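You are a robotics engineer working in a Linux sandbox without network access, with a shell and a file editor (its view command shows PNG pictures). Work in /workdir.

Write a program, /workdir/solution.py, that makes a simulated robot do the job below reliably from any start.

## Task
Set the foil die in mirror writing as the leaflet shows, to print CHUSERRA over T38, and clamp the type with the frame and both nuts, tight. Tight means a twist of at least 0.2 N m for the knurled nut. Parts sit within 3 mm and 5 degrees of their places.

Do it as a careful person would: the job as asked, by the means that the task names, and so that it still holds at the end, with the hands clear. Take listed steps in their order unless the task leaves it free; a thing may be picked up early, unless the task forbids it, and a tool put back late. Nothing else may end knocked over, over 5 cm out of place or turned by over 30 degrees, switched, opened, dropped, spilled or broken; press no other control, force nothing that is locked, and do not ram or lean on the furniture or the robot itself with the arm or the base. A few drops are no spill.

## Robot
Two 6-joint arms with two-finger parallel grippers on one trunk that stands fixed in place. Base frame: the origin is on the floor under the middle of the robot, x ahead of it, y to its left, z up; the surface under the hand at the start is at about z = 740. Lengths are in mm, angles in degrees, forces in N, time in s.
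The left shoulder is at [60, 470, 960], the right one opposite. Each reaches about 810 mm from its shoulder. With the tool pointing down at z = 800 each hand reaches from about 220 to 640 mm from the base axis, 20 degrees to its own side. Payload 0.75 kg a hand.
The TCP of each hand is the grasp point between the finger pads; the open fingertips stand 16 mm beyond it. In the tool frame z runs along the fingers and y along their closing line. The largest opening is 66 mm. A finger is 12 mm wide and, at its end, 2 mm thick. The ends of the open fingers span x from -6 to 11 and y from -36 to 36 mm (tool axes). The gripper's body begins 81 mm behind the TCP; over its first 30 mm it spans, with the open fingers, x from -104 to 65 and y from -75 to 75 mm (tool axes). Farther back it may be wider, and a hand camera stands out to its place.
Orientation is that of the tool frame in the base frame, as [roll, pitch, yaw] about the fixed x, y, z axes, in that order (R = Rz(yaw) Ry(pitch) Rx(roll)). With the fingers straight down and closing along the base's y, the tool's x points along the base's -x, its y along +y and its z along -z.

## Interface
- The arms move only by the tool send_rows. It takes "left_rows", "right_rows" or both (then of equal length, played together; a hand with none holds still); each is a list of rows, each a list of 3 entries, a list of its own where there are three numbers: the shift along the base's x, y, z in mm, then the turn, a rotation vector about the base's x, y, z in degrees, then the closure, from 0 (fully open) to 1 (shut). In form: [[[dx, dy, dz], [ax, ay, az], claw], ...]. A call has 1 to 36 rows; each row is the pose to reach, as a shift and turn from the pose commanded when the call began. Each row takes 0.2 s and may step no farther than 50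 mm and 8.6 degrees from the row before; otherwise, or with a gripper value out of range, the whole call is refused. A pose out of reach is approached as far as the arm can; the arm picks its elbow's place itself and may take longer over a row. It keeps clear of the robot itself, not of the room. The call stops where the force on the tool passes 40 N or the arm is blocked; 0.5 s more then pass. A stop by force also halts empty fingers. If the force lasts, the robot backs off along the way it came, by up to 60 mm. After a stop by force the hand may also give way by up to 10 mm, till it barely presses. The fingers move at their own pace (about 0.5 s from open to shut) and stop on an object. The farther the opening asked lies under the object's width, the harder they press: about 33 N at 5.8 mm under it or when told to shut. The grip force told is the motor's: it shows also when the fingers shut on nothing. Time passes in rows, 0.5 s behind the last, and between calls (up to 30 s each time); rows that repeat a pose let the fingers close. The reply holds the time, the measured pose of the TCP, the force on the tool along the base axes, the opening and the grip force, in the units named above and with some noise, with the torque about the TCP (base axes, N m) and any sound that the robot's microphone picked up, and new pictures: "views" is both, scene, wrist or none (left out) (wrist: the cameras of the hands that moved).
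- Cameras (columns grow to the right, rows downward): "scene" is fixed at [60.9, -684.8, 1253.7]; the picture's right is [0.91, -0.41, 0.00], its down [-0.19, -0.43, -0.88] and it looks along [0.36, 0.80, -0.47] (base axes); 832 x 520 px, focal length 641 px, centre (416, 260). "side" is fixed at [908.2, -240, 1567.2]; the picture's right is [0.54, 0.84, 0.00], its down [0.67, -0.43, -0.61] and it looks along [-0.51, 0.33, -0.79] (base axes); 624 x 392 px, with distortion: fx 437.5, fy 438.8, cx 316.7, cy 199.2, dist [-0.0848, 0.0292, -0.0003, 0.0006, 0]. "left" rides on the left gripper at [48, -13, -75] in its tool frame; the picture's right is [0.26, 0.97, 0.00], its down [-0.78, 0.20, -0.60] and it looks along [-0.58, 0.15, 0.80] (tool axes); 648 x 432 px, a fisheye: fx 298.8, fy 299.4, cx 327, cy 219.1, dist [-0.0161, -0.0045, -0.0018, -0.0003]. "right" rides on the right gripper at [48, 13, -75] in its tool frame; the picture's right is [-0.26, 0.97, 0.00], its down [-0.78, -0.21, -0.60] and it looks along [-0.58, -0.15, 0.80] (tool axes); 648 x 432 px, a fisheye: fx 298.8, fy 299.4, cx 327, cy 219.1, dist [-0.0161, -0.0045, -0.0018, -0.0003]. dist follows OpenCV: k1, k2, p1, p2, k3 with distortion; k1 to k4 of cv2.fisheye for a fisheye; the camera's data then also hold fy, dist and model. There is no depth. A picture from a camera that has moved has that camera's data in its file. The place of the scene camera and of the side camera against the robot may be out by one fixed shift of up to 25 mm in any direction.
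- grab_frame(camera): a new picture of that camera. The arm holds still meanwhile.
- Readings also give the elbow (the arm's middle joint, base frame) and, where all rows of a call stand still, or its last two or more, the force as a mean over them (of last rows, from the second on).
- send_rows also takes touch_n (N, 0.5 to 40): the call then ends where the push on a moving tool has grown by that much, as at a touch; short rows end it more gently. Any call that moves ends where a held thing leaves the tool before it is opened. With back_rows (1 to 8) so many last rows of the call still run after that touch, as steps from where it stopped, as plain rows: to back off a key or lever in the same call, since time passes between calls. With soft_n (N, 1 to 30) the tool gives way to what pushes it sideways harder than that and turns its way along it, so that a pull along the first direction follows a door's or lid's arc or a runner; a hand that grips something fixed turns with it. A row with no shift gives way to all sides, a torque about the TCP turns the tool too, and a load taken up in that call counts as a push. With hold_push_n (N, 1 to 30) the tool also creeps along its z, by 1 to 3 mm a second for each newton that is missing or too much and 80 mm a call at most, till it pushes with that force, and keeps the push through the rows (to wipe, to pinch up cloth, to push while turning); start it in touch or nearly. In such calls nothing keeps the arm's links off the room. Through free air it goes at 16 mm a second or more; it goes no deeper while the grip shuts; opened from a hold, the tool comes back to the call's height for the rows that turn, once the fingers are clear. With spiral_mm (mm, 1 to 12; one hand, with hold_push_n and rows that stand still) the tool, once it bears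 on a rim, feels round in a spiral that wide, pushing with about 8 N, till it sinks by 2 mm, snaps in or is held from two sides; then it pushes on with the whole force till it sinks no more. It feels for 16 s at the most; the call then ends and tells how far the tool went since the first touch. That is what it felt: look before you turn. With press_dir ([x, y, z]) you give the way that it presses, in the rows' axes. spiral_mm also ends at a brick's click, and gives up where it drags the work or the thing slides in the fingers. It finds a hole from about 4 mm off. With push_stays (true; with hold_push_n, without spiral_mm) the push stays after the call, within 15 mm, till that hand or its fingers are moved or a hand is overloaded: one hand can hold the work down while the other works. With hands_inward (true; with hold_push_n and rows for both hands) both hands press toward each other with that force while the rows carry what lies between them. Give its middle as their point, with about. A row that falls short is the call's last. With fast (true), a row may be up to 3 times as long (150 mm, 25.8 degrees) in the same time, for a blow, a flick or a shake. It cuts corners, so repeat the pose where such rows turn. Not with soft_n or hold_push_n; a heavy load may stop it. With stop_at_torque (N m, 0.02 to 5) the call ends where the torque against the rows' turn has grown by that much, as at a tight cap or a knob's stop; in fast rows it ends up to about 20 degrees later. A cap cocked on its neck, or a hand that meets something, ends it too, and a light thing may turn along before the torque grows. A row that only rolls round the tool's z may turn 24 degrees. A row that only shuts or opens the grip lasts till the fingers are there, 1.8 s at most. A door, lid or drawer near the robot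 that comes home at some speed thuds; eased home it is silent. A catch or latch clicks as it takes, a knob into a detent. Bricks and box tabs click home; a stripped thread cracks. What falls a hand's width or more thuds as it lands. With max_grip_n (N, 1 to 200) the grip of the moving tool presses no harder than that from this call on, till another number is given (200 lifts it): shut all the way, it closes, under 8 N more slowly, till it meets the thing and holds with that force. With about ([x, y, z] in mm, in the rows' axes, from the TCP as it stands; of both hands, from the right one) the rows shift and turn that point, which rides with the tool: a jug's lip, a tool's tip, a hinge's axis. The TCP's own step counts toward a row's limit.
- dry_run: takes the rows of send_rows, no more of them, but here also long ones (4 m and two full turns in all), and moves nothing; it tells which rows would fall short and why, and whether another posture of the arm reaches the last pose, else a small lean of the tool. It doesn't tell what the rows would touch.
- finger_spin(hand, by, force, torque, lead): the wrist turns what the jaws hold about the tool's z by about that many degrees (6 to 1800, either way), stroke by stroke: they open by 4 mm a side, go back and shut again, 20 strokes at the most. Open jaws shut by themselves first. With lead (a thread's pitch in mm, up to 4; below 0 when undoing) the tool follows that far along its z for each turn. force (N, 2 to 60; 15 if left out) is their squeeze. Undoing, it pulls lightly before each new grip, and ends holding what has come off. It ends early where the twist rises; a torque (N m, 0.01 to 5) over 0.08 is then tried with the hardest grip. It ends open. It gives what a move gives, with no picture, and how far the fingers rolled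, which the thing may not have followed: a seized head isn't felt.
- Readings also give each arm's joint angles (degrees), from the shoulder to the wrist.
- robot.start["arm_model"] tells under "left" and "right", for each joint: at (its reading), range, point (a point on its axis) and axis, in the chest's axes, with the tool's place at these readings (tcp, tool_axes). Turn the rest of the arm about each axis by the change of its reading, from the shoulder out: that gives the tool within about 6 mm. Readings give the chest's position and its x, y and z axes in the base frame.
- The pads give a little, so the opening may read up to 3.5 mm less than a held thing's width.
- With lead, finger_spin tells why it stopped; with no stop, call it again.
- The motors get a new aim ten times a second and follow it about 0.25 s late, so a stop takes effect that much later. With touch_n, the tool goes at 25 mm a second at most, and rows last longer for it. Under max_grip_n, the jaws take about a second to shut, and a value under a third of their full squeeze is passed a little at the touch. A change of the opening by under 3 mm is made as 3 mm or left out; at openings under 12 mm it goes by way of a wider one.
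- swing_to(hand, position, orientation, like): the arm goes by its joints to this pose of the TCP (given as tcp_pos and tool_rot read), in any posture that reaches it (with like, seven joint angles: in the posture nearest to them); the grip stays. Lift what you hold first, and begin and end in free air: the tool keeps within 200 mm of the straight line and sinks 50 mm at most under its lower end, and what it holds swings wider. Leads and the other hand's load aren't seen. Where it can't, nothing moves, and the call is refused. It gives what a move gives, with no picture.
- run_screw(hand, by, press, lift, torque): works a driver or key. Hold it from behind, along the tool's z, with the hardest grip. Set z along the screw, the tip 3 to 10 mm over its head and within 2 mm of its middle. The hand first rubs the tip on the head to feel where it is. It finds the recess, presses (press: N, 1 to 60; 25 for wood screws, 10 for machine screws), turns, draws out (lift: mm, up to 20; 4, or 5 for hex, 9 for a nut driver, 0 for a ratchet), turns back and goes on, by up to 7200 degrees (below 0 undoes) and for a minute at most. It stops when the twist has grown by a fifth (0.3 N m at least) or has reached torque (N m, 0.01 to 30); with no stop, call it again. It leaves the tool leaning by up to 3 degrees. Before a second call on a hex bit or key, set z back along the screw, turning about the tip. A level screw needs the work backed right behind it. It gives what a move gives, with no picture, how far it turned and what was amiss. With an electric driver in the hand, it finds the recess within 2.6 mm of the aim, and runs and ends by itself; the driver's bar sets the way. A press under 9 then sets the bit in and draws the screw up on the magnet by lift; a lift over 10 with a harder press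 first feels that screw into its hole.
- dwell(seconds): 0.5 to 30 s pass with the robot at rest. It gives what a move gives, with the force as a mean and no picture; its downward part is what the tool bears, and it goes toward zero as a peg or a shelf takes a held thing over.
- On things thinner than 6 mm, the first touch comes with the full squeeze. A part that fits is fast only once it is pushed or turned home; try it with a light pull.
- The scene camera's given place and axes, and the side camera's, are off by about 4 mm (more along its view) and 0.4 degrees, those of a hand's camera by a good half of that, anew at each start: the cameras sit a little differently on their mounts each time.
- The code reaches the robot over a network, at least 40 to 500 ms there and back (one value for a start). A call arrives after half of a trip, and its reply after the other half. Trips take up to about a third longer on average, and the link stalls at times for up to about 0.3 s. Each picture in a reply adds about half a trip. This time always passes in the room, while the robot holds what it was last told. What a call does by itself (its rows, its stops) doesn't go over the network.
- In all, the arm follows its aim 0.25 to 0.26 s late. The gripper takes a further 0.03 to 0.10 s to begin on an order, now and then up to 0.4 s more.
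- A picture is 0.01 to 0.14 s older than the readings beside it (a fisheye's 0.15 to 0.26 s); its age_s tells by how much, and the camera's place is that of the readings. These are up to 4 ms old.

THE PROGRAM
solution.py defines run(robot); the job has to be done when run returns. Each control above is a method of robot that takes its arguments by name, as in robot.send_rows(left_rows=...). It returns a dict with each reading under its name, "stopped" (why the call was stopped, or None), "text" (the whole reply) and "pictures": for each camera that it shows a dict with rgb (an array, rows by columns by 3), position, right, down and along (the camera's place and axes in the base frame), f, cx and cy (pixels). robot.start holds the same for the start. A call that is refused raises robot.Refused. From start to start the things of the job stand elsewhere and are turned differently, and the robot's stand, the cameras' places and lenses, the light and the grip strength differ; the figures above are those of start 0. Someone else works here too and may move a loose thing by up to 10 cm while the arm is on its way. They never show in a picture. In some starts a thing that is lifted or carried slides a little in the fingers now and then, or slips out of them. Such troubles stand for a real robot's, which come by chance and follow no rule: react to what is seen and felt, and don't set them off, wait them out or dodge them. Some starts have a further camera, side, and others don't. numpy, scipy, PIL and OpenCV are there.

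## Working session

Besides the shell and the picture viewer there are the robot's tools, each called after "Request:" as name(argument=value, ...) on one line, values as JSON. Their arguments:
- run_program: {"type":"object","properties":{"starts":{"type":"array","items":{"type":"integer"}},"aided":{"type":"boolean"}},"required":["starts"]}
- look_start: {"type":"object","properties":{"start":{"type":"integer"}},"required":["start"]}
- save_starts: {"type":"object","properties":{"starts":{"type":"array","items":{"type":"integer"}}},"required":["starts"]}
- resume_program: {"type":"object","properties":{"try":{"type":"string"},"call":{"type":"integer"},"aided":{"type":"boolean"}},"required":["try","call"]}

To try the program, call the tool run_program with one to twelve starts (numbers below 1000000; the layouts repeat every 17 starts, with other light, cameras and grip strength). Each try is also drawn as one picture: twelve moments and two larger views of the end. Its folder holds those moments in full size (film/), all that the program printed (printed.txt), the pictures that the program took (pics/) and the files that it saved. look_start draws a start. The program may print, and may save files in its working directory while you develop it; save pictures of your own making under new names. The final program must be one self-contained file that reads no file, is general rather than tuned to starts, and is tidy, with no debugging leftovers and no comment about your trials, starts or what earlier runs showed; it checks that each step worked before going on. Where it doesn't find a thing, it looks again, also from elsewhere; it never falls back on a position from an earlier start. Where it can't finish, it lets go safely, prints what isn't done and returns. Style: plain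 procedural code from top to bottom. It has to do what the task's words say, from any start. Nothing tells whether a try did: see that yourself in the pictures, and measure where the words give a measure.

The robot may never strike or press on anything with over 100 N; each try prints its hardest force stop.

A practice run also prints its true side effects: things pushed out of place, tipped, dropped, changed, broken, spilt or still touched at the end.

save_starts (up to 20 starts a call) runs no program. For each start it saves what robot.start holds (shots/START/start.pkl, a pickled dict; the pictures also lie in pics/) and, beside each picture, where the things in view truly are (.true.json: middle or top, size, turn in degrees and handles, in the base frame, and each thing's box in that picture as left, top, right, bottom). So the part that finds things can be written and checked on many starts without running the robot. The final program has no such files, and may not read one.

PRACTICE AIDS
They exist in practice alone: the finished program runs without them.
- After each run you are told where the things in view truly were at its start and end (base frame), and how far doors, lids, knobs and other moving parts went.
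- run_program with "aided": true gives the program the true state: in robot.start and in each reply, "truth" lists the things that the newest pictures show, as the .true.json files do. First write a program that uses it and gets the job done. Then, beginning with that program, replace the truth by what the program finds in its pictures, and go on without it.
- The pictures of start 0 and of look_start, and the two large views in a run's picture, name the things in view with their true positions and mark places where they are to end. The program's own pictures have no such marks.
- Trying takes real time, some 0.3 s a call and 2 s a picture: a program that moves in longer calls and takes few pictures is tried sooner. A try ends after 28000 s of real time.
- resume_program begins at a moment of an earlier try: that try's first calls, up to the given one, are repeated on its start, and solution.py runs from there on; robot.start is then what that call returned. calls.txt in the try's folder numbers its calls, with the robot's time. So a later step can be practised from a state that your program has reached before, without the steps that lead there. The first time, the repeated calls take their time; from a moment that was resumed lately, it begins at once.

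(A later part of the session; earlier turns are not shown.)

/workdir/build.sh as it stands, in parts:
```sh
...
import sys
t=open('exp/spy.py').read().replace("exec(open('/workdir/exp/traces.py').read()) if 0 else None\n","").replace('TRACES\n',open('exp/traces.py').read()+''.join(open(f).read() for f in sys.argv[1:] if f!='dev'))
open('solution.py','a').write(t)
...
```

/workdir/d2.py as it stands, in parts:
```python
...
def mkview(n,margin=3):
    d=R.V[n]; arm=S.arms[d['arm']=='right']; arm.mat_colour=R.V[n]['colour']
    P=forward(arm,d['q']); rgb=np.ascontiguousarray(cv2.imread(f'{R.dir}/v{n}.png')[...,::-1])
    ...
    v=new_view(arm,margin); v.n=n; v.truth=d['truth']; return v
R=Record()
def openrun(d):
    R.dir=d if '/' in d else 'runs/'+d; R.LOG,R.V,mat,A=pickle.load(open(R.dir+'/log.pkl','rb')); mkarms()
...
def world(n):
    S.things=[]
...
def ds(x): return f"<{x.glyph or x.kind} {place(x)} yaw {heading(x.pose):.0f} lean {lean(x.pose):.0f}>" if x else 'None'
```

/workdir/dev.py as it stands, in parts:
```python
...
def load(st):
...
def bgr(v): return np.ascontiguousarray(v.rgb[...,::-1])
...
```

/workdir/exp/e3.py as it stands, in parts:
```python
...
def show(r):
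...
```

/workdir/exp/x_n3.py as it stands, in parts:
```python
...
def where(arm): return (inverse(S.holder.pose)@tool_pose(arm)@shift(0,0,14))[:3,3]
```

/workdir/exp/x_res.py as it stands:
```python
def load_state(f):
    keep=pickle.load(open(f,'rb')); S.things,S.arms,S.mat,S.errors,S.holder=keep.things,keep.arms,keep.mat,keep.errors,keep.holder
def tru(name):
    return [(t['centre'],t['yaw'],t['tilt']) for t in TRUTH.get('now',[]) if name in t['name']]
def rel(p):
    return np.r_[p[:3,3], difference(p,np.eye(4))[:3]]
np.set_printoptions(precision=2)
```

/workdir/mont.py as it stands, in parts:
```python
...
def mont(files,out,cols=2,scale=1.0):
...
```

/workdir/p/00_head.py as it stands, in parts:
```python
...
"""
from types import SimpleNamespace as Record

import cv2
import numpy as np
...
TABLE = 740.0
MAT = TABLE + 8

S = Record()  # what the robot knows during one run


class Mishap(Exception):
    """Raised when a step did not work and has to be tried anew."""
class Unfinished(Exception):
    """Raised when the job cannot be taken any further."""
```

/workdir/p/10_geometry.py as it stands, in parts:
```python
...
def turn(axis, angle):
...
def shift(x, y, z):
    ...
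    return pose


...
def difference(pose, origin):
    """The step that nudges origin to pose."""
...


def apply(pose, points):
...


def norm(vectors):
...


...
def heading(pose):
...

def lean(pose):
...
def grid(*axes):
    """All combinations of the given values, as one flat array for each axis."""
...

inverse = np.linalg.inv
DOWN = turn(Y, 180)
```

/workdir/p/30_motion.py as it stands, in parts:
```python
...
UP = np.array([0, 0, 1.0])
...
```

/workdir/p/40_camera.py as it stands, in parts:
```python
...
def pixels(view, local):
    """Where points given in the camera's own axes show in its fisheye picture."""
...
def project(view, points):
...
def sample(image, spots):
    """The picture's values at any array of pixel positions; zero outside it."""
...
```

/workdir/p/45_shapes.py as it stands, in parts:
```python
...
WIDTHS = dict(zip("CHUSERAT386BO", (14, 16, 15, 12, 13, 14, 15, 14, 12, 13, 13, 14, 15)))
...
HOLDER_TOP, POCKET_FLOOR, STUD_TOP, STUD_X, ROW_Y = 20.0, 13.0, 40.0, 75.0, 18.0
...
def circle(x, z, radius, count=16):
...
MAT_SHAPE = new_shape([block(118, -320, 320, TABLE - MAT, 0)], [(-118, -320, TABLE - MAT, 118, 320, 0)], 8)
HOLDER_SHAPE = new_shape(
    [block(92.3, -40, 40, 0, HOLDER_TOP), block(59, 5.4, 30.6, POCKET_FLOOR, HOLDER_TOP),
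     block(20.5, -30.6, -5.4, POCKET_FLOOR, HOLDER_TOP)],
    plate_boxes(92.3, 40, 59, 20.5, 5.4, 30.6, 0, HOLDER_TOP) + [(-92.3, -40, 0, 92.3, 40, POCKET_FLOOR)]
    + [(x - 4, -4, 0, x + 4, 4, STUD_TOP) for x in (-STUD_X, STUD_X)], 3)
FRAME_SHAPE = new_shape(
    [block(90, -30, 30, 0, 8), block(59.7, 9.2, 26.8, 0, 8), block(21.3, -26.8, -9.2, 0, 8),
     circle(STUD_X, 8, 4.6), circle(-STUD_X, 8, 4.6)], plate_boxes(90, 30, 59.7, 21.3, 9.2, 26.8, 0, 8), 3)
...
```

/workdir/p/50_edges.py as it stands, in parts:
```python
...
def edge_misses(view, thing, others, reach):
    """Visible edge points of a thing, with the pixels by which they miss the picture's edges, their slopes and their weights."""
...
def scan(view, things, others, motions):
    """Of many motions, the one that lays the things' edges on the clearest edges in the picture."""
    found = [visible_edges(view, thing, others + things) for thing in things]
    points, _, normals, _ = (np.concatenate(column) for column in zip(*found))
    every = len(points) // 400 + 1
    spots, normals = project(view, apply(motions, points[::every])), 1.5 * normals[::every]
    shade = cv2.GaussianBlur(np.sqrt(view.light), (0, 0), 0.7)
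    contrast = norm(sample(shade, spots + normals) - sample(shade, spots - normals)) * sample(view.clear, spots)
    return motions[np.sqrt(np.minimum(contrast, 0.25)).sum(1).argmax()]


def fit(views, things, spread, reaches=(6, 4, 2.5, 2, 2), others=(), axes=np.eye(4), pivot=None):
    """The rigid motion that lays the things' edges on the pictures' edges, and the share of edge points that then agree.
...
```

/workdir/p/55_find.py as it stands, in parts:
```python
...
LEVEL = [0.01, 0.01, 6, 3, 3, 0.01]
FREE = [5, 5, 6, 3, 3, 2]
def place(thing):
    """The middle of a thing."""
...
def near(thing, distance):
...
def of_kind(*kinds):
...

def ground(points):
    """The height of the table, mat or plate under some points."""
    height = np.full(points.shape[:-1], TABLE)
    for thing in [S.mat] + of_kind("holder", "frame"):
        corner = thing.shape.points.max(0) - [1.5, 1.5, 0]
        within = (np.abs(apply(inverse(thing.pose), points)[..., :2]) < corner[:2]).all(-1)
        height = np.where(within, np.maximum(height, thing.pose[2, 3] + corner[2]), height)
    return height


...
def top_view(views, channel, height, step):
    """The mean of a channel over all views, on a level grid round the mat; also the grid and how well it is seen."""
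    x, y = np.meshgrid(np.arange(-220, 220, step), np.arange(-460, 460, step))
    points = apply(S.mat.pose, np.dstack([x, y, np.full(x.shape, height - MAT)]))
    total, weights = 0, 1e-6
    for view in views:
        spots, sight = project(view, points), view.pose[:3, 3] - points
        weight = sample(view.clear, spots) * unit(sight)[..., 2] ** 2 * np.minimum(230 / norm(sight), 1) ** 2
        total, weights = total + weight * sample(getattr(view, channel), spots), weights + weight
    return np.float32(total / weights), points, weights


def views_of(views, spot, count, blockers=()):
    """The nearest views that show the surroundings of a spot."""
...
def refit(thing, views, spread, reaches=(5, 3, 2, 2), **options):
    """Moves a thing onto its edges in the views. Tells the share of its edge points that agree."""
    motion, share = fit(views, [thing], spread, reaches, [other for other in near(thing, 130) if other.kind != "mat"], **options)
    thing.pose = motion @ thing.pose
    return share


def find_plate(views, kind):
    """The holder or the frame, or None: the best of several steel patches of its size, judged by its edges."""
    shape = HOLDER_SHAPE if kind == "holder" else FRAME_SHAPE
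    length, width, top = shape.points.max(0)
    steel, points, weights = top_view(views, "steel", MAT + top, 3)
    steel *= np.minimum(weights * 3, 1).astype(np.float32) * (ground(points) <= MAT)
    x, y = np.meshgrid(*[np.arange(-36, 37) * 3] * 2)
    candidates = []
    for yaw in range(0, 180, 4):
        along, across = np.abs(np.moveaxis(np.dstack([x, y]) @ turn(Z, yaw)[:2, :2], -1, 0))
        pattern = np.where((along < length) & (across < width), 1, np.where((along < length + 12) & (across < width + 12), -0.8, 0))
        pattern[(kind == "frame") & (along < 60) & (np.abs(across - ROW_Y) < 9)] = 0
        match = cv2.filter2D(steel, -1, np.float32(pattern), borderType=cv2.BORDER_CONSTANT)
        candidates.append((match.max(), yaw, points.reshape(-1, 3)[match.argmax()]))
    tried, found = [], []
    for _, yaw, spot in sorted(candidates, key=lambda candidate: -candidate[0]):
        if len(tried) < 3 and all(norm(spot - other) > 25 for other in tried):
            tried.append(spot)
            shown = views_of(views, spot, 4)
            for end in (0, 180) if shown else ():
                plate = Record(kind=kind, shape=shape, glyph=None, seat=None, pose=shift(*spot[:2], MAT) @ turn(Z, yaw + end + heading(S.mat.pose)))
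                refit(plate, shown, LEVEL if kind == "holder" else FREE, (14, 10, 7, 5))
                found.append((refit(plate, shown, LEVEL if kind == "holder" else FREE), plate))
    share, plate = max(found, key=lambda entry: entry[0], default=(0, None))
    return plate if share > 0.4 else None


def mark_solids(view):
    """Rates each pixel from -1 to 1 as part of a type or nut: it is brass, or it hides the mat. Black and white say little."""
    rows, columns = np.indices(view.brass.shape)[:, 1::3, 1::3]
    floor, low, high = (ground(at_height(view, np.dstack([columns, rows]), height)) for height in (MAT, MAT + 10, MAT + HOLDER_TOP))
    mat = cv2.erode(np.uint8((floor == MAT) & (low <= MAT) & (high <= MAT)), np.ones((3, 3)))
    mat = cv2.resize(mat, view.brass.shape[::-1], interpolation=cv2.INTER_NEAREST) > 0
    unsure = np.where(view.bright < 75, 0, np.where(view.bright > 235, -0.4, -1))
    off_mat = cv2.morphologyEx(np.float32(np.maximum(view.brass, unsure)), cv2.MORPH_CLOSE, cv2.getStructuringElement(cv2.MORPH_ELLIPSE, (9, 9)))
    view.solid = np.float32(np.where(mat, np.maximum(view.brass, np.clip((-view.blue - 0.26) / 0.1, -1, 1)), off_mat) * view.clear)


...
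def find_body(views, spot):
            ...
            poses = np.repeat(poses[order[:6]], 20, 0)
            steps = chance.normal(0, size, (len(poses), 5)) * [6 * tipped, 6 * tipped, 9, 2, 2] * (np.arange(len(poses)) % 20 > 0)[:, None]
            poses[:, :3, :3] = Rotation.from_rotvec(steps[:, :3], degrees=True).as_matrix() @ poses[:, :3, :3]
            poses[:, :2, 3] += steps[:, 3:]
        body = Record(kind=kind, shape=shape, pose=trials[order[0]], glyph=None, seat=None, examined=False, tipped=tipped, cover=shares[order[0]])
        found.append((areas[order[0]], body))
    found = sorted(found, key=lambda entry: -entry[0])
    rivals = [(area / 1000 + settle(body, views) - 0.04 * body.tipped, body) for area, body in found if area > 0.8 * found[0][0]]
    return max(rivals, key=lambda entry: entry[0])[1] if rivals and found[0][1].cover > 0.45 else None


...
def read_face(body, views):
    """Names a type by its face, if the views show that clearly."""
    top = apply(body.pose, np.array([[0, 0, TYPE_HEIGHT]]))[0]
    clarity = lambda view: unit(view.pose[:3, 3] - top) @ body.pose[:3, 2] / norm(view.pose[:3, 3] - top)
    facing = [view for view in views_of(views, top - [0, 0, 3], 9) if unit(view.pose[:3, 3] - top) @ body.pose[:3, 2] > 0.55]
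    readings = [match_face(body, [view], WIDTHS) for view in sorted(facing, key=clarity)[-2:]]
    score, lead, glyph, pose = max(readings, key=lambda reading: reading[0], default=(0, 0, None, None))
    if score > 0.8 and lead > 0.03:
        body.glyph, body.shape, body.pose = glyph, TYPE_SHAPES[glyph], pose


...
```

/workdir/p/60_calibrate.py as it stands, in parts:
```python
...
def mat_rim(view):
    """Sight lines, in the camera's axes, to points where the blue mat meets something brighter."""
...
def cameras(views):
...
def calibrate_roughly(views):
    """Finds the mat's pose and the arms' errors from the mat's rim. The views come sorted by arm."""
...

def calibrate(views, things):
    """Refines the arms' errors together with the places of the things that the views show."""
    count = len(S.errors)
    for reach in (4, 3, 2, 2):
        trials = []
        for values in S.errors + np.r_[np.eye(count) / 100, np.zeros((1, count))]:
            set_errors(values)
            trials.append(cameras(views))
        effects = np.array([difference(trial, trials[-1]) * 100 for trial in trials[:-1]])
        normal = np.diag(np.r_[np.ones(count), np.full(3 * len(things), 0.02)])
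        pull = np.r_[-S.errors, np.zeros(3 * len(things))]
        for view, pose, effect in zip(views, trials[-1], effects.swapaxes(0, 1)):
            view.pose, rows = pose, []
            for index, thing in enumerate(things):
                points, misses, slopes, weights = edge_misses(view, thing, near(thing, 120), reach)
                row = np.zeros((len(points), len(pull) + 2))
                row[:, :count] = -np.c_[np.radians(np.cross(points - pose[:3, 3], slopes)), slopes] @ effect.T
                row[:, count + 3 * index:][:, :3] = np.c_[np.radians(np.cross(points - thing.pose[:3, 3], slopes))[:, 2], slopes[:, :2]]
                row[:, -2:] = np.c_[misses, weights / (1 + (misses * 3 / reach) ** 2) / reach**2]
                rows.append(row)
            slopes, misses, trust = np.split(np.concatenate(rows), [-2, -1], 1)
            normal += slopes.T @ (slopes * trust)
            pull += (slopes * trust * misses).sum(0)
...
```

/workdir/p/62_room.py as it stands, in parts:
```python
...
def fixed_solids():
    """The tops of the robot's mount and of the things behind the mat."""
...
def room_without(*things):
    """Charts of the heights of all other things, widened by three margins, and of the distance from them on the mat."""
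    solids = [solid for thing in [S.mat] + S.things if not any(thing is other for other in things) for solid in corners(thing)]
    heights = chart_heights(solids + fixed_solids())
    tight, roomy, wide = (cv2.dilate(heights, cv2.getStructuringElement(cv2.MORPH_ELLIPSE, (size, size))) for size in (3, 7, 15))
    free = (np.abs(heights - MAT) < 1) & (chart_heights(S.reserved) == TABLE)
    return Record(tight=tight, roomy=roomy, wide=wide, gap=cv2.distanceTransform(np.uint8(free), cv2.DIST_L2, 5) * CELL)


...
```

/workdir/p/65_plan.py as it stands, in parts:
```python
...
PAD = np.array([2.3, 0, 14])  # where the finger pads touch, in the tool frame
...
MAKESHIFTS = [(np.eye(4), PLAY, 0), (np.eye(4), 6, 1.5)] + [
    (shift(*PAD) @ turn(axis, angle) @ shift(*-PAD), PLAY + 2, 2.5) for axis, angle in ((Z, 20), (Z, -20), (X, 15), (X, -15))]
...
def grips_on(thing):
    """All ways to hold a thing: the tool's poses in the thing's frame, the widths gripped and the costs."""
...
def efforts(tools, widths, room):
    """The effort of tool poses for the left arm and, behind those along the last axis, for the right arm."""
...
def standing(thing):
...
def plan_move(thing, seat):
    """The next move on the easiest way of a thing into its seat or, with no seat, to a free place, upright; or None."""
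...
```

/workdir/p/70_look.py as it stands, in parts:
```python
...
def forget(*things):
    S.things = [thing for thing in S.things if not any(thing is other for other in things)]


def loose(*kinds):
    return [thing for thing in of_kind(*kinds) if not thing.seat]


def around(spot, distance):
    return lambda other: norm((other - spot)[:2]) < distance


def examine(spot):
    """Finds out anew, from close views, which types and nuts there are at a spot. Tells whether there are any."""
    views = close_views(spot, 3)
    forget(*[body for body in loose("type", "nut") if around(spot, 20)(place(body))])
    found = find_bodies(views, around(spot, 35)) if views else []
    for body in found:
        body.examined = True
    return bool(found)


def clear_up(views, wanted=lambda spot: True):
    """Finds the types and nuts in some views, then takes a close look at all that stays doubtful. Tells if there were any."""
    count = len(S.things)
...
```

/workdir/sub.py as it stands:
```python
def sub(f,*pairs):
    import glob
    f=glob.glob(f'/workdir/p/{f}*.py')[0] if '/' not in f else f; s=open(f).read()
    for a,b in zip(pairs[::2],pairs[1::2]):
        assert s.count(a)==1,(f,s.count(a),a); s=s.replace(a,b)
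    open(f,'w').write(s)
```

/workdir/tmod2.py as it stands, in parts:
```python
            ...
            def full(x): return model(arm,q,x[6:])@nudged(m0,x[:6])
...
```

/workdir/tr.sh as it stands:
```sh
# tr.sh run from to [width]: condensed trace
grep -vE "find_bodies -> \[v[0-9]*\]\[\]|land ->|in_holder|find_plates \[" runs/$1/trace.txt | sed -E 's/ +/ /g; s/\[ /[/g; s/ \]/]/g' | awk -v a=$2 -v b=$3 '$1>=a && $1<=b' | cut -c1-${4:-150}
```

```bash
cd /workdir; cp -r p p_old5; python3 - <<'E'
from sub import sub
sub('00','''from types import SimpleNamespace as Record

import cv2''','''import cv2''','''S = Record()  # what the robot knows during one run


class Mishap''','''
class Record:
    """Holds named values."""

    def __init__(self, **values):
        vars(self).update(values)


class Mishap''','''cannot be taken any further."""
''','''cannot be taken any further."""


S = Record()  # what the robot knows during one run
''')
sub('10','''inverse = np.linalg.inv''','''def best_of(entries, default=None):
    """The entry whose first item is the highest."""
    return max(entries, key=lambda entry: entry[0], default=default)


inverse = np.linalg.inv''')
sub('50','''    spots, normals = project(view, apply(motions, points[::every])), 1.5 * normals[::every]
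    shade = cv2.GaussianBlur(np.sqrt(view.light), (0, 0), 0.7)
    contrast = norm(sample(shade, spots + normals) - sample(shade, spots - normals)) * sample(view.clear, spots)
    return motions[np.sqrt(np.minimum(contrast, 0.25)).sum(1).argmax()]
''','''    points, normals, scores = points[::every], 1.5 * normals[::every], []
    shade = cv2.GaussianBlur(np.sqrt(view.light), (0, 0), 0.7)
    for some in np.array_split(motions, len(motions) // 500 + 1):
        spots = project(view, apply(some, points))
        contrast = norm(sample(shade, spots + normals) - sample(shade, spots - normals)) * sample(view.clear, spots)
        scores.append(np.sqrt(np.minimum(contrast, 0.25)).sum(1))
    return motions[np.concatenate(scores).argmax()]
''')
sub('55','''def ground(points):
    """The height of the table, mat or plate under some points."""
    height = np.full(points.shape[:-1], TABLE)
    for thing in [S.mat] + of_kind("holder", "frame"):
''','''def loose(*kinds):
    return [thing for thing in of_kind(*kinds) if not thing.seat]


def riders(thing):
    """What sits in the holder goes with it."""
    return [other for other in S.things if other.seat and thing.kind == "holder"]


def set_pose(thing, pose):
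    for rider in riders(thing):
        rider.pose = pose @ inverse(thing.pose) @ rider.pose
    thing.pose = pose


def ground(points, without=()):
    """The height of the table, mat or plate under some points."""
    height = np.full(points.shape[:-1], TABLE)
    for thing in [S.mat] + [plate for plate in of_kind("holder", "frame") if plate not in without]:
''','np.arange(-220, 220, step), np.arange(-460','np.arange(-156, 250, step), np.arange(-460',
'''    motion, share = fit(views, [thing], spread, reaches, [other for other in near(thing, 130) if other.kind != "mat"], **options)
    thing.pose = motion @ thing.pose
    return share
''','''    parts = [thing] + [rider for rider in riders(thing) if rider.kind == "frame"]
    motion, share = fit(views, parts, spread, reaches, [other for other in near(thing, 150) if other not in parts], **options)
    set_pose(thing, motion @ thing.pose)
    return share


def refit_from(poses, thing, views, spread, reaches=(5, 3, 2, 2), favour=0.0, **options):
    """Refits a thing from each of some poses and keeps the best outcome, with some favour for the first."""
    trials = []
    for pose in poses:
        set_pose(thing, pose)
        share = refit(thing, views, spread, reaches, **options)
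        trials.append((share + (0 if trials else favour), share, thing.pose))
    _, share, pose = best_of(trials)
    set_pose(thing, pose)
    return share


def slid(thing, view, spot, twist):
    """The pose that suits a view best, for a plate that may have slid a little and turned about a spot."""
    x, y, yaw = grid(*[np.arange(-span, span + 0.1, 1.25) for span in (10, 10, twist)])
    motions = shift(spot[0] + x, spot[1] + y, 0) @ turn(Z, yaw) @ shift(-spot[0], -spot[1], 0)
    return scan(view, [thing] + riders(thing), [view.arm.load] if view.arm.load else [], motions) @ thing.pose
''','return max(rivals, key=lambda entry: entry[0])[1] if','return best_of(rivals)[1] if',
'max(readings, key=lambda reading: reading[0], default=(0, 0, None, None))','best_of(readings, (0, 0, None, None))')
s=open('p/55_find.py').read()
a=s.index('def find_plate'); b=s.index('def mark_solids')
s=s[:a]+'''def steel_patches(views, plate, height):
    """Poses of the holder or the frame, at a height, on the three steel patches that are most like it."""
    length, width, top = plate.shape.points.max(0)
    steel, points, weights = top_view(views, "steel", height + top, 3)
    steel *= np.minimum(weights * 3, 1).astype(np.float32) * (ground(points, [plate] + riders(plate)) <= height)
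    x, y = np.meshgrid(*[np.arange(-36, 37) * 3] * 2)
    candidates, poses = [], []
    for yaw in range(0, 180, 4):
        along, across = np.abs(np.moveaxis(np.dstack([x, y]) @ turn(Z, yaw)[:2, :2], -1, 0))
        pattern = np.where((along < length) & (across < width), 1, np.where((along < length + 12) & (across < width + 12), -0.8, 0))
        pattern[(plate.kind == "frame" or bool(riders(plate))) & (along < 60) & (np.abs(across - ROW_Y) < 9)] = 0
        match = cv2.filter2D(steel, -1, np.float32(pattern), borderType=cv2.BORDER_CONSTANT)
        candidates.append((match.max(), yaw, points.reshape(-1, 3)[match.argmax()]))
    for _, yaw, spot in sorted(candidates, key=lambda candidate: -candidate[0]):
        if all(norm(spot[:2] - pose[:2, 3]) > 25 for pose in poses):
            poses.append(shift(*spot[:2], height) @ turn(Z, yaw + heading(S.mat.pose)))
    return poses[:3]


def find_plate(views, plate, height=MAT):
    """Moves the holder or the frame to the steel patch whose edges suit it best. Tells whether any does."""
    spread, found = LEVEL if plate.kind == "holder" else FREE, [(0.4, False, plate.pose)]
    for pose in steel_patches(views, plate, height):
        shown = views_of(views, pose[:3, 3] + 10 * UP, 4)
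        for end in (0, 180) if shown else ():
            set_pose(plate, pose @ turn(Z, end))
            starts = [plate.pose, slid(plate, shown[0], pose[:3, 3], 5)]
            refit_from(starts, plate, shown, spread, (10, 7, 5, 3))
            found.append((refit(plate, shown, spread), True, plate.pose))
    _, there, pose = best_of(found)
    set_pose(plate, pose)
    return there


'''+s[b:]
open('p/55_find.py','w').write(s)
sub('62','if not any(thing is other for other in things) for solid','if thing not in things for solid')
sub('70','''    S.things = [thing for thing in S.things if not any(thing is other for other in things)]


def loose(*kinds):
    return [thing for thing in of_kind(*kinds) if not thing.seat]
''','''    S.things = [thing for thing in S.things if thing not in things]
''')
# dev pickling
s=open('exp/spy.py').read()
s=s.replace("LOG=[];","import types as _t; Record.__module__='types'; _t.Record=Record\nclass Unp(pickle.Unpickler):\n    def find_class(s,m,n): return Record if n in('Record','SimpleNamespace') else super().find_class(m,n)\nLOG=[];",1)
open('exp/spy.py','w').write(s)
s=open('exp/x_res.py').read().replace("pickle.load(open(f,'rb'))","Unp(open(f,'rb')).load()"); open('exp/x_res.py','w').write(s)
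E
cat > t.py <<'E'
from d2 import *
v=openrun('015_start7')
V=[v[n] for n in range(28)]
T={}
for x in V:
    for t in x.truth: T[t['name']]=t
print([(n,t['centre'],t['yaw']) for n,t in T.items() if 'board' in n or 'frame' in n or 'holder' in n]); print(S.mat.pose[:3,3],heading(S.mat.pose),[a.error for a in S.arms])
mat=Record(kind='mat',shape=MAT_SHAPE,pose=S.mat.pose)
ims=[]
for x in V[4:16]:
    im=bgr(x).copy()
    for p in project(x,apply(S.mat.pose,MAT_SHAPE.points)): cv2.circle(im,tuple(np.round(p).astype(int)),1,(0,255,0),-1)
    r=mat_rim(x)
    for p in pixels(x,r): cv2.circle(im,tuple(np.round(p).astype(int)),1,(0,0,255),-1)
    ims.append(im)
mont.mont(ims,'v/m.png',4,0.75)
E
python3 t.py
```

```text
[('type holder', [380.0, 68.0, 768.0], -90.0), ('clamp frame', [437.0, 378.0, 752.0], -4.0), ('type board', [385.0, 68.0, 744.0], -90.0)]
[385.83  58.85 748.  ] -0.20681632997001106 [array([-0.42,  0.03,  0.08,  0.09, -0.56,  2.19, -2.09,  7.62,  0.34]), array([-1.2 , -0.04,  0.23,  2.79,  1.61, -0.03,  5.93, -7.65,  0.47])]
```

View /workdir/v/m.png

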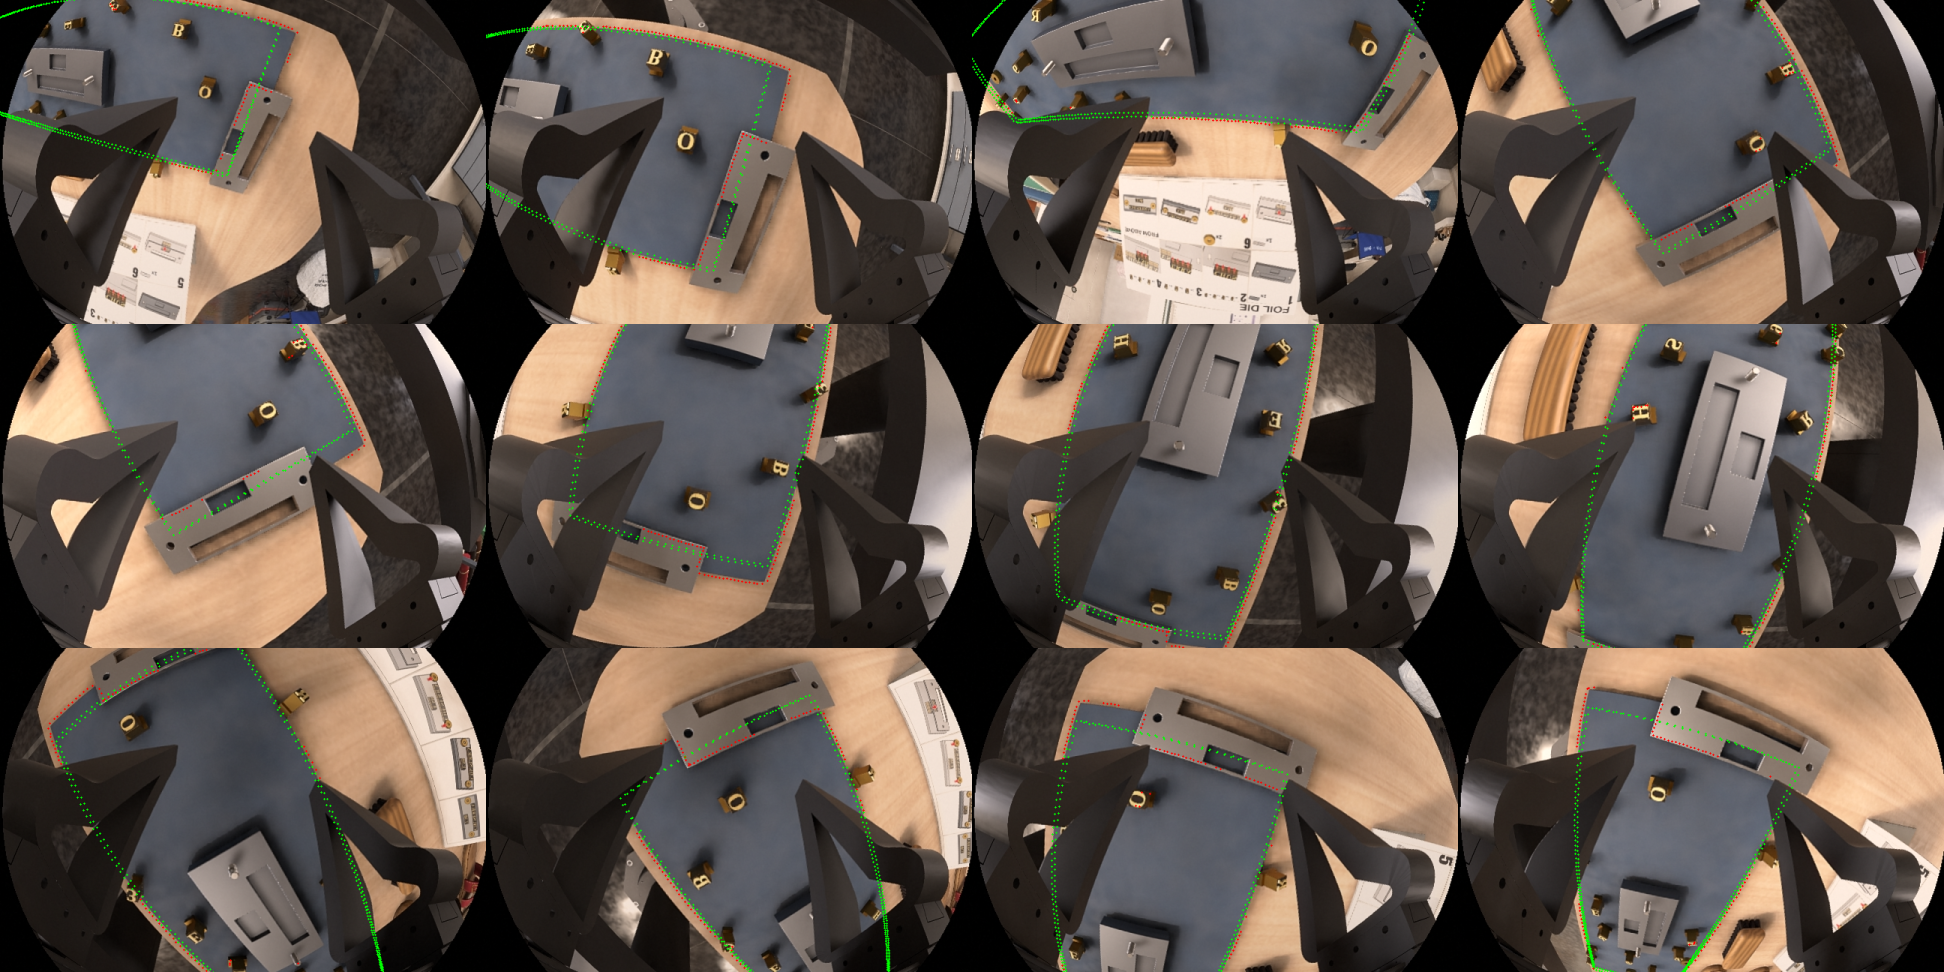

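```bash
cd /workdir; cat > tsv.py <<'E'
# offline: redo calibration + finding on the survey of a dev run
from d2 import *
def survey_of(run):
    v=openrun(run); n=next((i for i,d in enumerate(R.V) if d['things']),len(R.V))
    n=min(n,28); V=[mkview(i,4) for i in range(n)]
    for a in S.arms: a.plain_mount=a.mount; a.error=np.zeros(9)
    V=sorted(V,key=lambda x:-x.arm.side)
    for x,p in zip(V,cameras(V)): x.pose=p
    T={}
    for x in V:
        for t in x.truth: T[(t['name'],tuple(t['centre']))]=t
    return V,list(T.values())
if __name__=='__main__':
  for run in sys.argv[1:]:
    V,T=survey_of(run); S.things=[]; t0=time.time()
    tm=[t for t in T if t['name']=='type board'][0]
    S.mat.pose=shift(tm['centre'][0]+4,tm['centre'][1]-6,MAT)
    calibrate_roughly(V); calibrate(V,[S.mat])
    out=[run,'mat',S.mat.pose[:2,3]-tm['centre'][:2],'|err| %.1f'%norm(S.errors)]
    for k,sh,nm in (('holder',HOLDER_SHAPE,'type holder'),('frame',FRAME_SHAPE,'clamp frame')):
        p=Record(kind=k,shape=sh,glyph=None,seat=None,pose=np.eye(4)); ok=find_plate(V,p); t=[t for t in T if t['name']==nm][0]
        if ok: S.things.append(p)
        out+=[k,ok,p.pose[:2,3]-t['centre'][:2],'%.0f'%((heading(p.pose)-t['yaw']+180)%360-180),'%.2f'%refit(p,views_of(V,place(p),4),LEVEL)]
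    print(*out,'%.0fs'%(time.time()-t0),flush=True)
E
python3 - <<'E'
from sub import sub
sub('60','''    good = ((sample(view.clear, across).min(1) > 0.99) & (light[:, -1] > 2.5 * light[:, 0])
            & (sample(view.blue, across[:, 0]) > -0.1) & (sample(view.blue, across[:, -1]) < -0.28))''','''    good = ((sample(view.clear, across).min(1) > 0.99) & (light[:, -1] > 2.5 * light[:, 0]) & (sample(view.blue, across[:, 0]) > -0.1)
            & (sample(view.blue, across[:, -1]) < -0.28) & (sample(view.steel, across[:, -1]) < 0))''','where the blue mat meets something brighter','where the blue mat meets the table')
E
python3 tsv.py 015_start7 015_start1 015_start2 015_start3 014_start0 > v/a.txt & python3 tsv.py 015_start5 015_start11 015_start13 015_start14 > v/b.txt; wait; cat v/a.txt v/b.txt
```

```text
015_start7 mat [0.17 1.94] |err| 2.5 holder True [-0.16  1.21] -0 0.47 frame True [-0.67  0.23] 0 0.54 6s
015_start1 mat [-0.48 -1.75] |err| 3.0 holder True [-0.32 -1.87] -0 0.64 frame True [ 0.06 -2.62] -0 0.51 5s
015_start2 mat [ 0.04 -2.04] |err| 2.0 holder True [ 0.04 -2.25] 0 0.56 frame True [ 0.08 -3.1 ] 0 0.59 5s
015_start3 mat [0.84 0.47] |err| 3.0 holder True [ 0.81 -0.4 ] -0 0.71 frame True [0.71 0.56] 0 0.51 6s
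014_start0 mat [-0.43  0.49] |err| 2.1 holder True [-0.62  0.71] -0 0.44 frame True [-0.52  0.02] -1 0.61 4s
015_start5 mat [-0.96 -0.91] |err| 3.1 holder True [-0.97 -1.33] 0 0.77 frame True [-0.71 -1.07] 0 0.75 6s
015_start11 mat [1.41 0.5 ] |err| 2.3 holder True [1.05 0.85] -0 0.65 frame True [1.48 0.23] -0 0.61 5s
015_start13 mat [-0.11 -2.22] |err| 2.4 holder True [-0.11 -1.76] -0 0.65 frame True [-0.15 -1.51] -0 0.62 5s
015_start14 mat [-0.58  0.04] |err| 2.7 holder True [-0.37 -0.3 ] -0 0.54 frame True [-1.13  0.4 ] -0 0.59 6s
```

```bash
cd /workdir; python3 - <<'E'
from sub import sub
sub('60','''def calibrate(views, things):
    """Refines the arms' errors together with the places of the things that the views show."""
    count = len(S.errors)
''','''def calibrate(views):
    """Refines the arms' errors together with the places of the mat and the known things. The views come sorted by arm."""
    count, things = len(S.errors), [S.mat] + S.things
''','edge_misses(view, thing, near(thing, 120), reach)','edge_misses(view, thing, S.things, reach)')
sub('55','[(0.4, False, plate.pose)]','[(0.3, False, plate.pose)]')
s=open('tsv.py').read().replace('calibrate(V,[S.mat])','calibrate(V)').replace("    print(*out,","    calibrate(V); out+=['then']+['%.2f'%refit(p,views_of(V,place(p),4),LEVEL) for p in S.things]+[S.mat.pose[:2,3]-tm['centre'][:2]]\n    print(*out,")
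open('tsv.py','w').write(s)
E
python3 tsv.py 015_start7 015_start1 015_start2 015_start3 014_start0 > v/a.txt & python3 tsv.py 015_start5 015_start11 015_start13 015_start14 > v/b.txt; wait; cat v/a.txt v/b.txt
cat > t.py <<'E'
from d2 import *
ims=[]
for run,spot in (('015_start14',(533,-63)),('015_start1',(556,-50)),('015_start3',(584,-19))):
    v=openrun(run); n=len(R.V)-1; world(n); 
    th=min(of_kind('type'),key=lambda t:norm(place(t)[:2]-spot)); print(run,ds(th),'mat',S.mat.pose[:3,3],'rel',apply(inverse(S.mat.pose),place(th)[None]),th.pose[:3,2],[ds(x) for x in near(th,60)])
    room=room_without(th); grips,widths,extra=grips_on(th)
    for tw,play,c in MAKESHIFTS: print(np.isfinite(efforts(th.pose@grips@tw,widths+play,room)).sum(),end=' ')
    print('reach',[norm(place(th)+[0,0,186]-a.shoulder) for a in S.arms])
    vs=sorted(range(len(R.V)),key=lambda i:norm(R.V[i]['pose'][:3,3]-place(th)-[0,0,60]))[:2]
    for i in vs:
        x=v[i]; im=bgr(x).copy()
        for s in fixed_solids()[3:4]:
            for z in (s[0,2],740):
                q=np.linspace(s,np.roll(s,-1,0),30).reshape(-1,3); q[:,2]=z
                for p in project(x,q): cv2.circle(im,tuple(np.round(p).astype(int)),1,(0,255,0) if z>741 else (0,255,255),-1)
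        ims.append(im)
mont.mont(ims,'v/m.png',3,1)
E
python3 t.py
```

```text
015_start7 mat [0.17 1.94] |err| 2.5 holder True [-0.16  1.21] -0 0.47 frame True [-0.67  0.23] 0 0.54 then 0.53 0.52 [0.27 0.85] 7s
015_start1 mat [-0.48 -1.75] |err| 3.0 holder True [-0.32 -1.87] -0 0.64 frame True [ 0.06 -2.62] -0 0.51 then 0.67 0.55 [-1.22 -1.62] 10s
015_start2 mat [ 0.04 -2.04] |err| 2.0 holder True [ 0.04 -2.25] 0 0.56 frame True [ 0.08 -3.1 ] 0 0.59 then 0.56 0.64 [-0.37 -2.37] 5s
015_start3 mat [0.84 0.47] |err| 3.0 holder True [ 0.81 -0.4 ] -0 0.71 frame True [0.71 0.56] 0 0.51 then 0.79 0.51 [1.59 0.22] 8s
014_start0 mat [-0.43  0.49] |err| 2.1 holder True [-0.62  0.71] -0 0.44 frame True [-0.52  0.02] -1 0.61 then 0.49 0.64 [-0.21  0.46] 6s
015_start5 mat [-0.96 -0.91] |err| 3.1 holder True [-0.97 -1.33] 0 0.77 frame True [-0.71 -1.07] 0 0.75 then 0.76 0.75 [-0.6  -0.45] 7s
015_start11 mat [1.41 0.5 ] |err| 2.3 holder True [1.05 0.85] -0 0.65 frame True [1.48 0.23] -0 0.61 then 0.69 0.60 [1.95 0.54] 11s
015_start13 mat [-0.11 -2.22] |err| 2.4 holder True [-0.11 -1.76] -0 0.65 frame True [-0.15 -1.51] -0 0.62 then 0.65 0.64 [ 0.54 -3.01] 8s
015_start14 mat [-0.58  0.04] |err| 2.7 holder True [-0.37 -0.3 ] -0 0.54 frame True [-1.13  0.4 ] -0 0.59 then 0.55 0.71 [ 0.09 -0.09] 7s
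015_start14 <type [531.61 -63.   746.88] yaw -63 lean 90> mat [391.4   30.04 748.  ] rel [[140.13 -93.17  -1.12]] [0.98 0.18 0.  ] []
0 0 0 0 0 0 reach [np.float64(712.2107065654235), np.float64(623.536942026755)]
015_start1 <C [469.64 -67.44 774.21] yaw -83 lean 0> mat [490.52 -23.8  748.  ] rel [[-20.58 -43.78  26.21]] [ 0. -0.  1.] ['<U [465.79 -37.17 774.24] yaw -83 lean 0>', '<H [467.74 -52.49 774.22] yaw -83 lean 0>', '<E [462.52 -11.49 774.26] yaw -83 lean 0>', '<S [464.11 -23.98 774.25] yaw -83 lean 0>']
22 23 29 14 17 18 reach [np.float64(675.7588348058664), np.float64(574.3293514536574)]
015_start3 <type [584.19 -18.67 746.92] yaw 21 lean 90> mat [442.88  30.48 748.  ] rel [[141.27 -49.28  -1.08]] [1.   0.05 0.  ] ['<8 [527.82 -13.19 761.11] yaw 60 lean 0>']
0 0 0 0 0 0 reach [np.float64(717.1546680326828), np.float64(692.2482735410478)]
```

View /workdir/v/m.png

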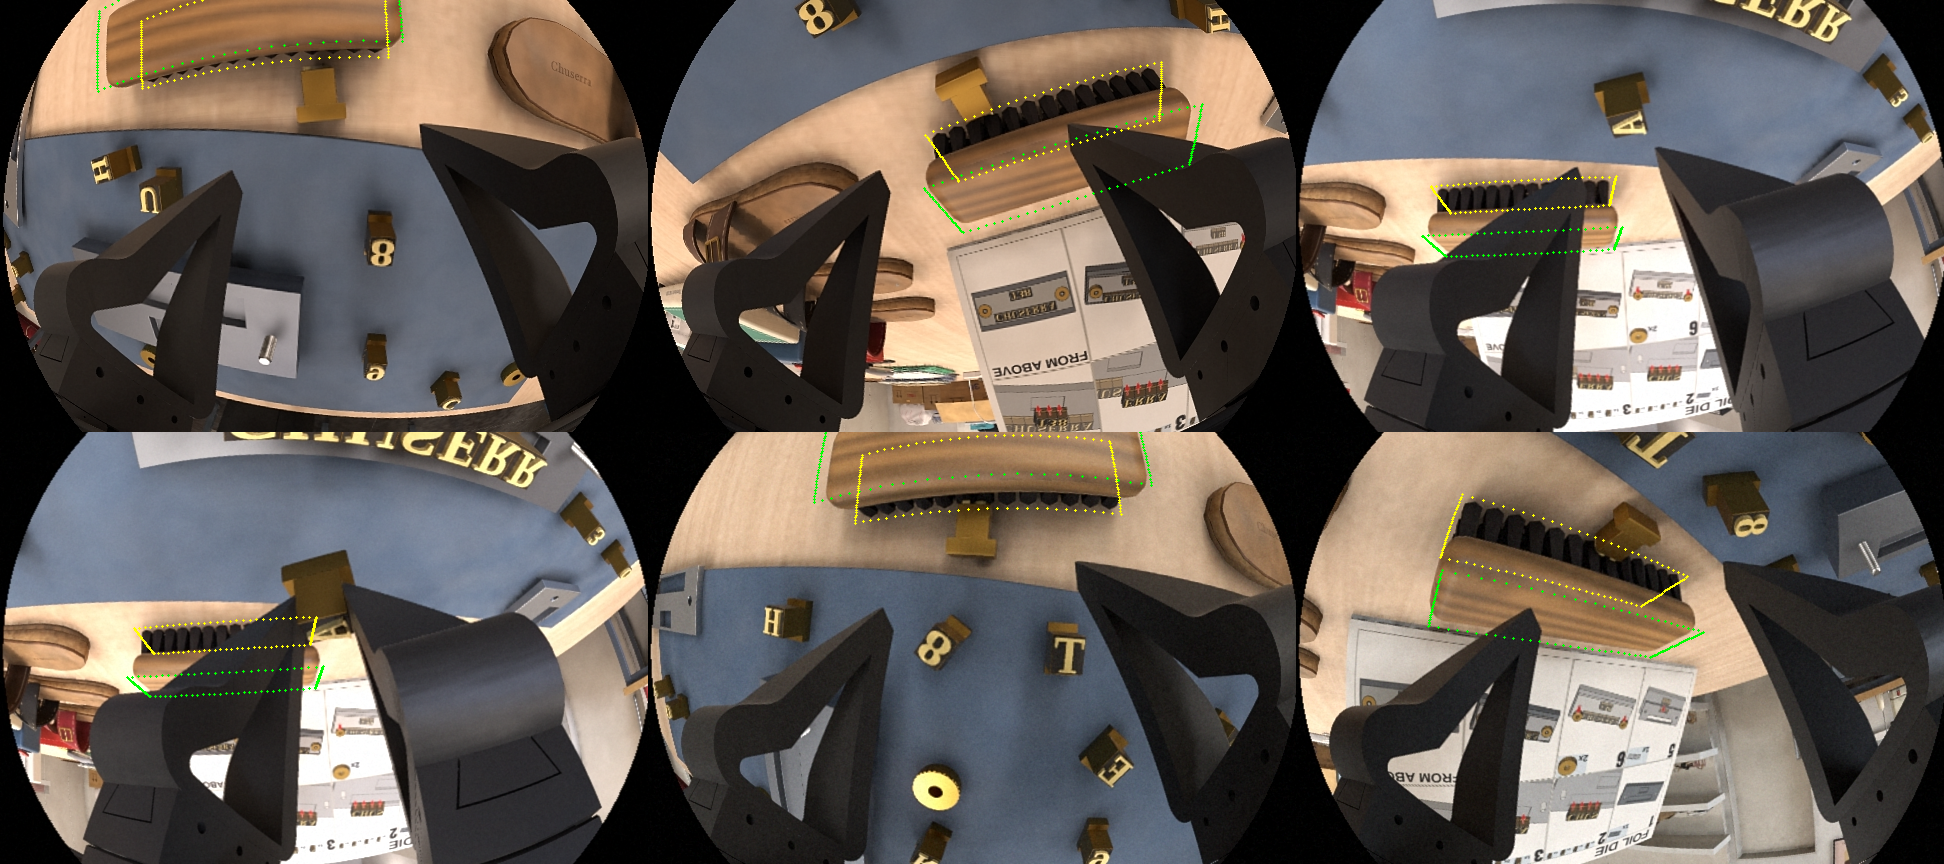

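```bash
cd /workdir; python3 - <<'E'
from sub import sub
sub('65','''    if thing.kind == "type":
        ways = [(yaw, 19, 16, 100) for yaw in (0, 180)] + [(yaw, 15, WIDTHS.get(thing.glyph, 14), 140) for yaw in (90, 270)]
    elif thing.kind == "nut":
        ways = [(yaw, 5, 25, 40) for yaw in range(0, 360, 30)]
    else:
        ways = [(yaw, 4.2, width, 40) for yaw in (0, 180) for width in (60, 18.4)]
    grips = [(shift(0, 0, height) @ turn(Z, yaw) @ DOWN @ turn(Y, tilt) @ shift(*-PAD - [0, 0, back]), width, back / 4)
             for yaw, height, width, most in ways for tilt in range(-most, most + 1, 10) for back in (0, 2)]
''','''    if thing.kind == "type":
        ways = [(0, 19, 16, 0, 100), (90, 15, WIDTHS.get(thing.glyph, 14), 0, 140)]
        ways += [] if standing(thing) else [(0, 4.5, 24, 100, 150)]
    elif thing.kind == "nut":
        ways = [(yaw, 5, 25, 0, 50) for yaw in range(0, 180, 30)]
    else:
        ways = [(0, 4.2, width, 0, 40) for width in (60, 18.4)]
    grips = [(shift(0, 0, height) @ turn(Z, yaw + end) @ DOWN @ turn(Y, tilt) @ shift(*-PAD - [0, 0, back]), width, back / 4)
             for yaw, height, width, least, most in ways for end in (0, 180)
             for tilt in range(-most, most + 1, 10) if abs(tilt) >= least for back in (0, 2)]
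''')
E
bash tr.sh 015_start1 440 999 170 | tail -22
cat > t.py <<'E'
from d2 import *
for run,spot in (('015_start14',(533,-63)),('015_start3',(584,-19)),('015_start11',(637,85)),('015_start2',(676,306))):
    v=openrun(run); n=len(R.V)-1; world(n); 
    th=min(of_kind('type','frame'),key=lambda t:norm(place(t)[:2]-spot)); t0=time.time(); p=plan_move(th,None)
    print(run,ds(th),p and (p.arm.name,p.width,p.jaws,180-lean(p.grip),180-lean(th.pose@p.grip),norm(difference(p.twist,np.eye(4))[:3]),len(p.places)),time.time()-t0)
E
python3 t.py
```

```text
015_start14 <type [531.61 -63.   746.88] yaw -63 lean 90> ('right', np.int64(24), np.float64(34.0), np.float64(110.0), np.float64(20.000006277687476), np.float64(0.0), 4087) 3.9217867851257324
015_start3 <type [584.19 -18.67 746.92] yaw 21 lean 90> None 2.561222791671753
015_start11 <type [637.01  84.94 750.67] yaw 82 lean 102> ('left', np.int64(14), np.float64(26.0), np.float64(140.0), np.float64(37.500057418047476), np.float64(14.999999999999998), 3001) 1.929854393005371
015_start2 <frame [675.53 302.62 746.2 ] yaw -89 lean 10> None 0.04340052604675293
```

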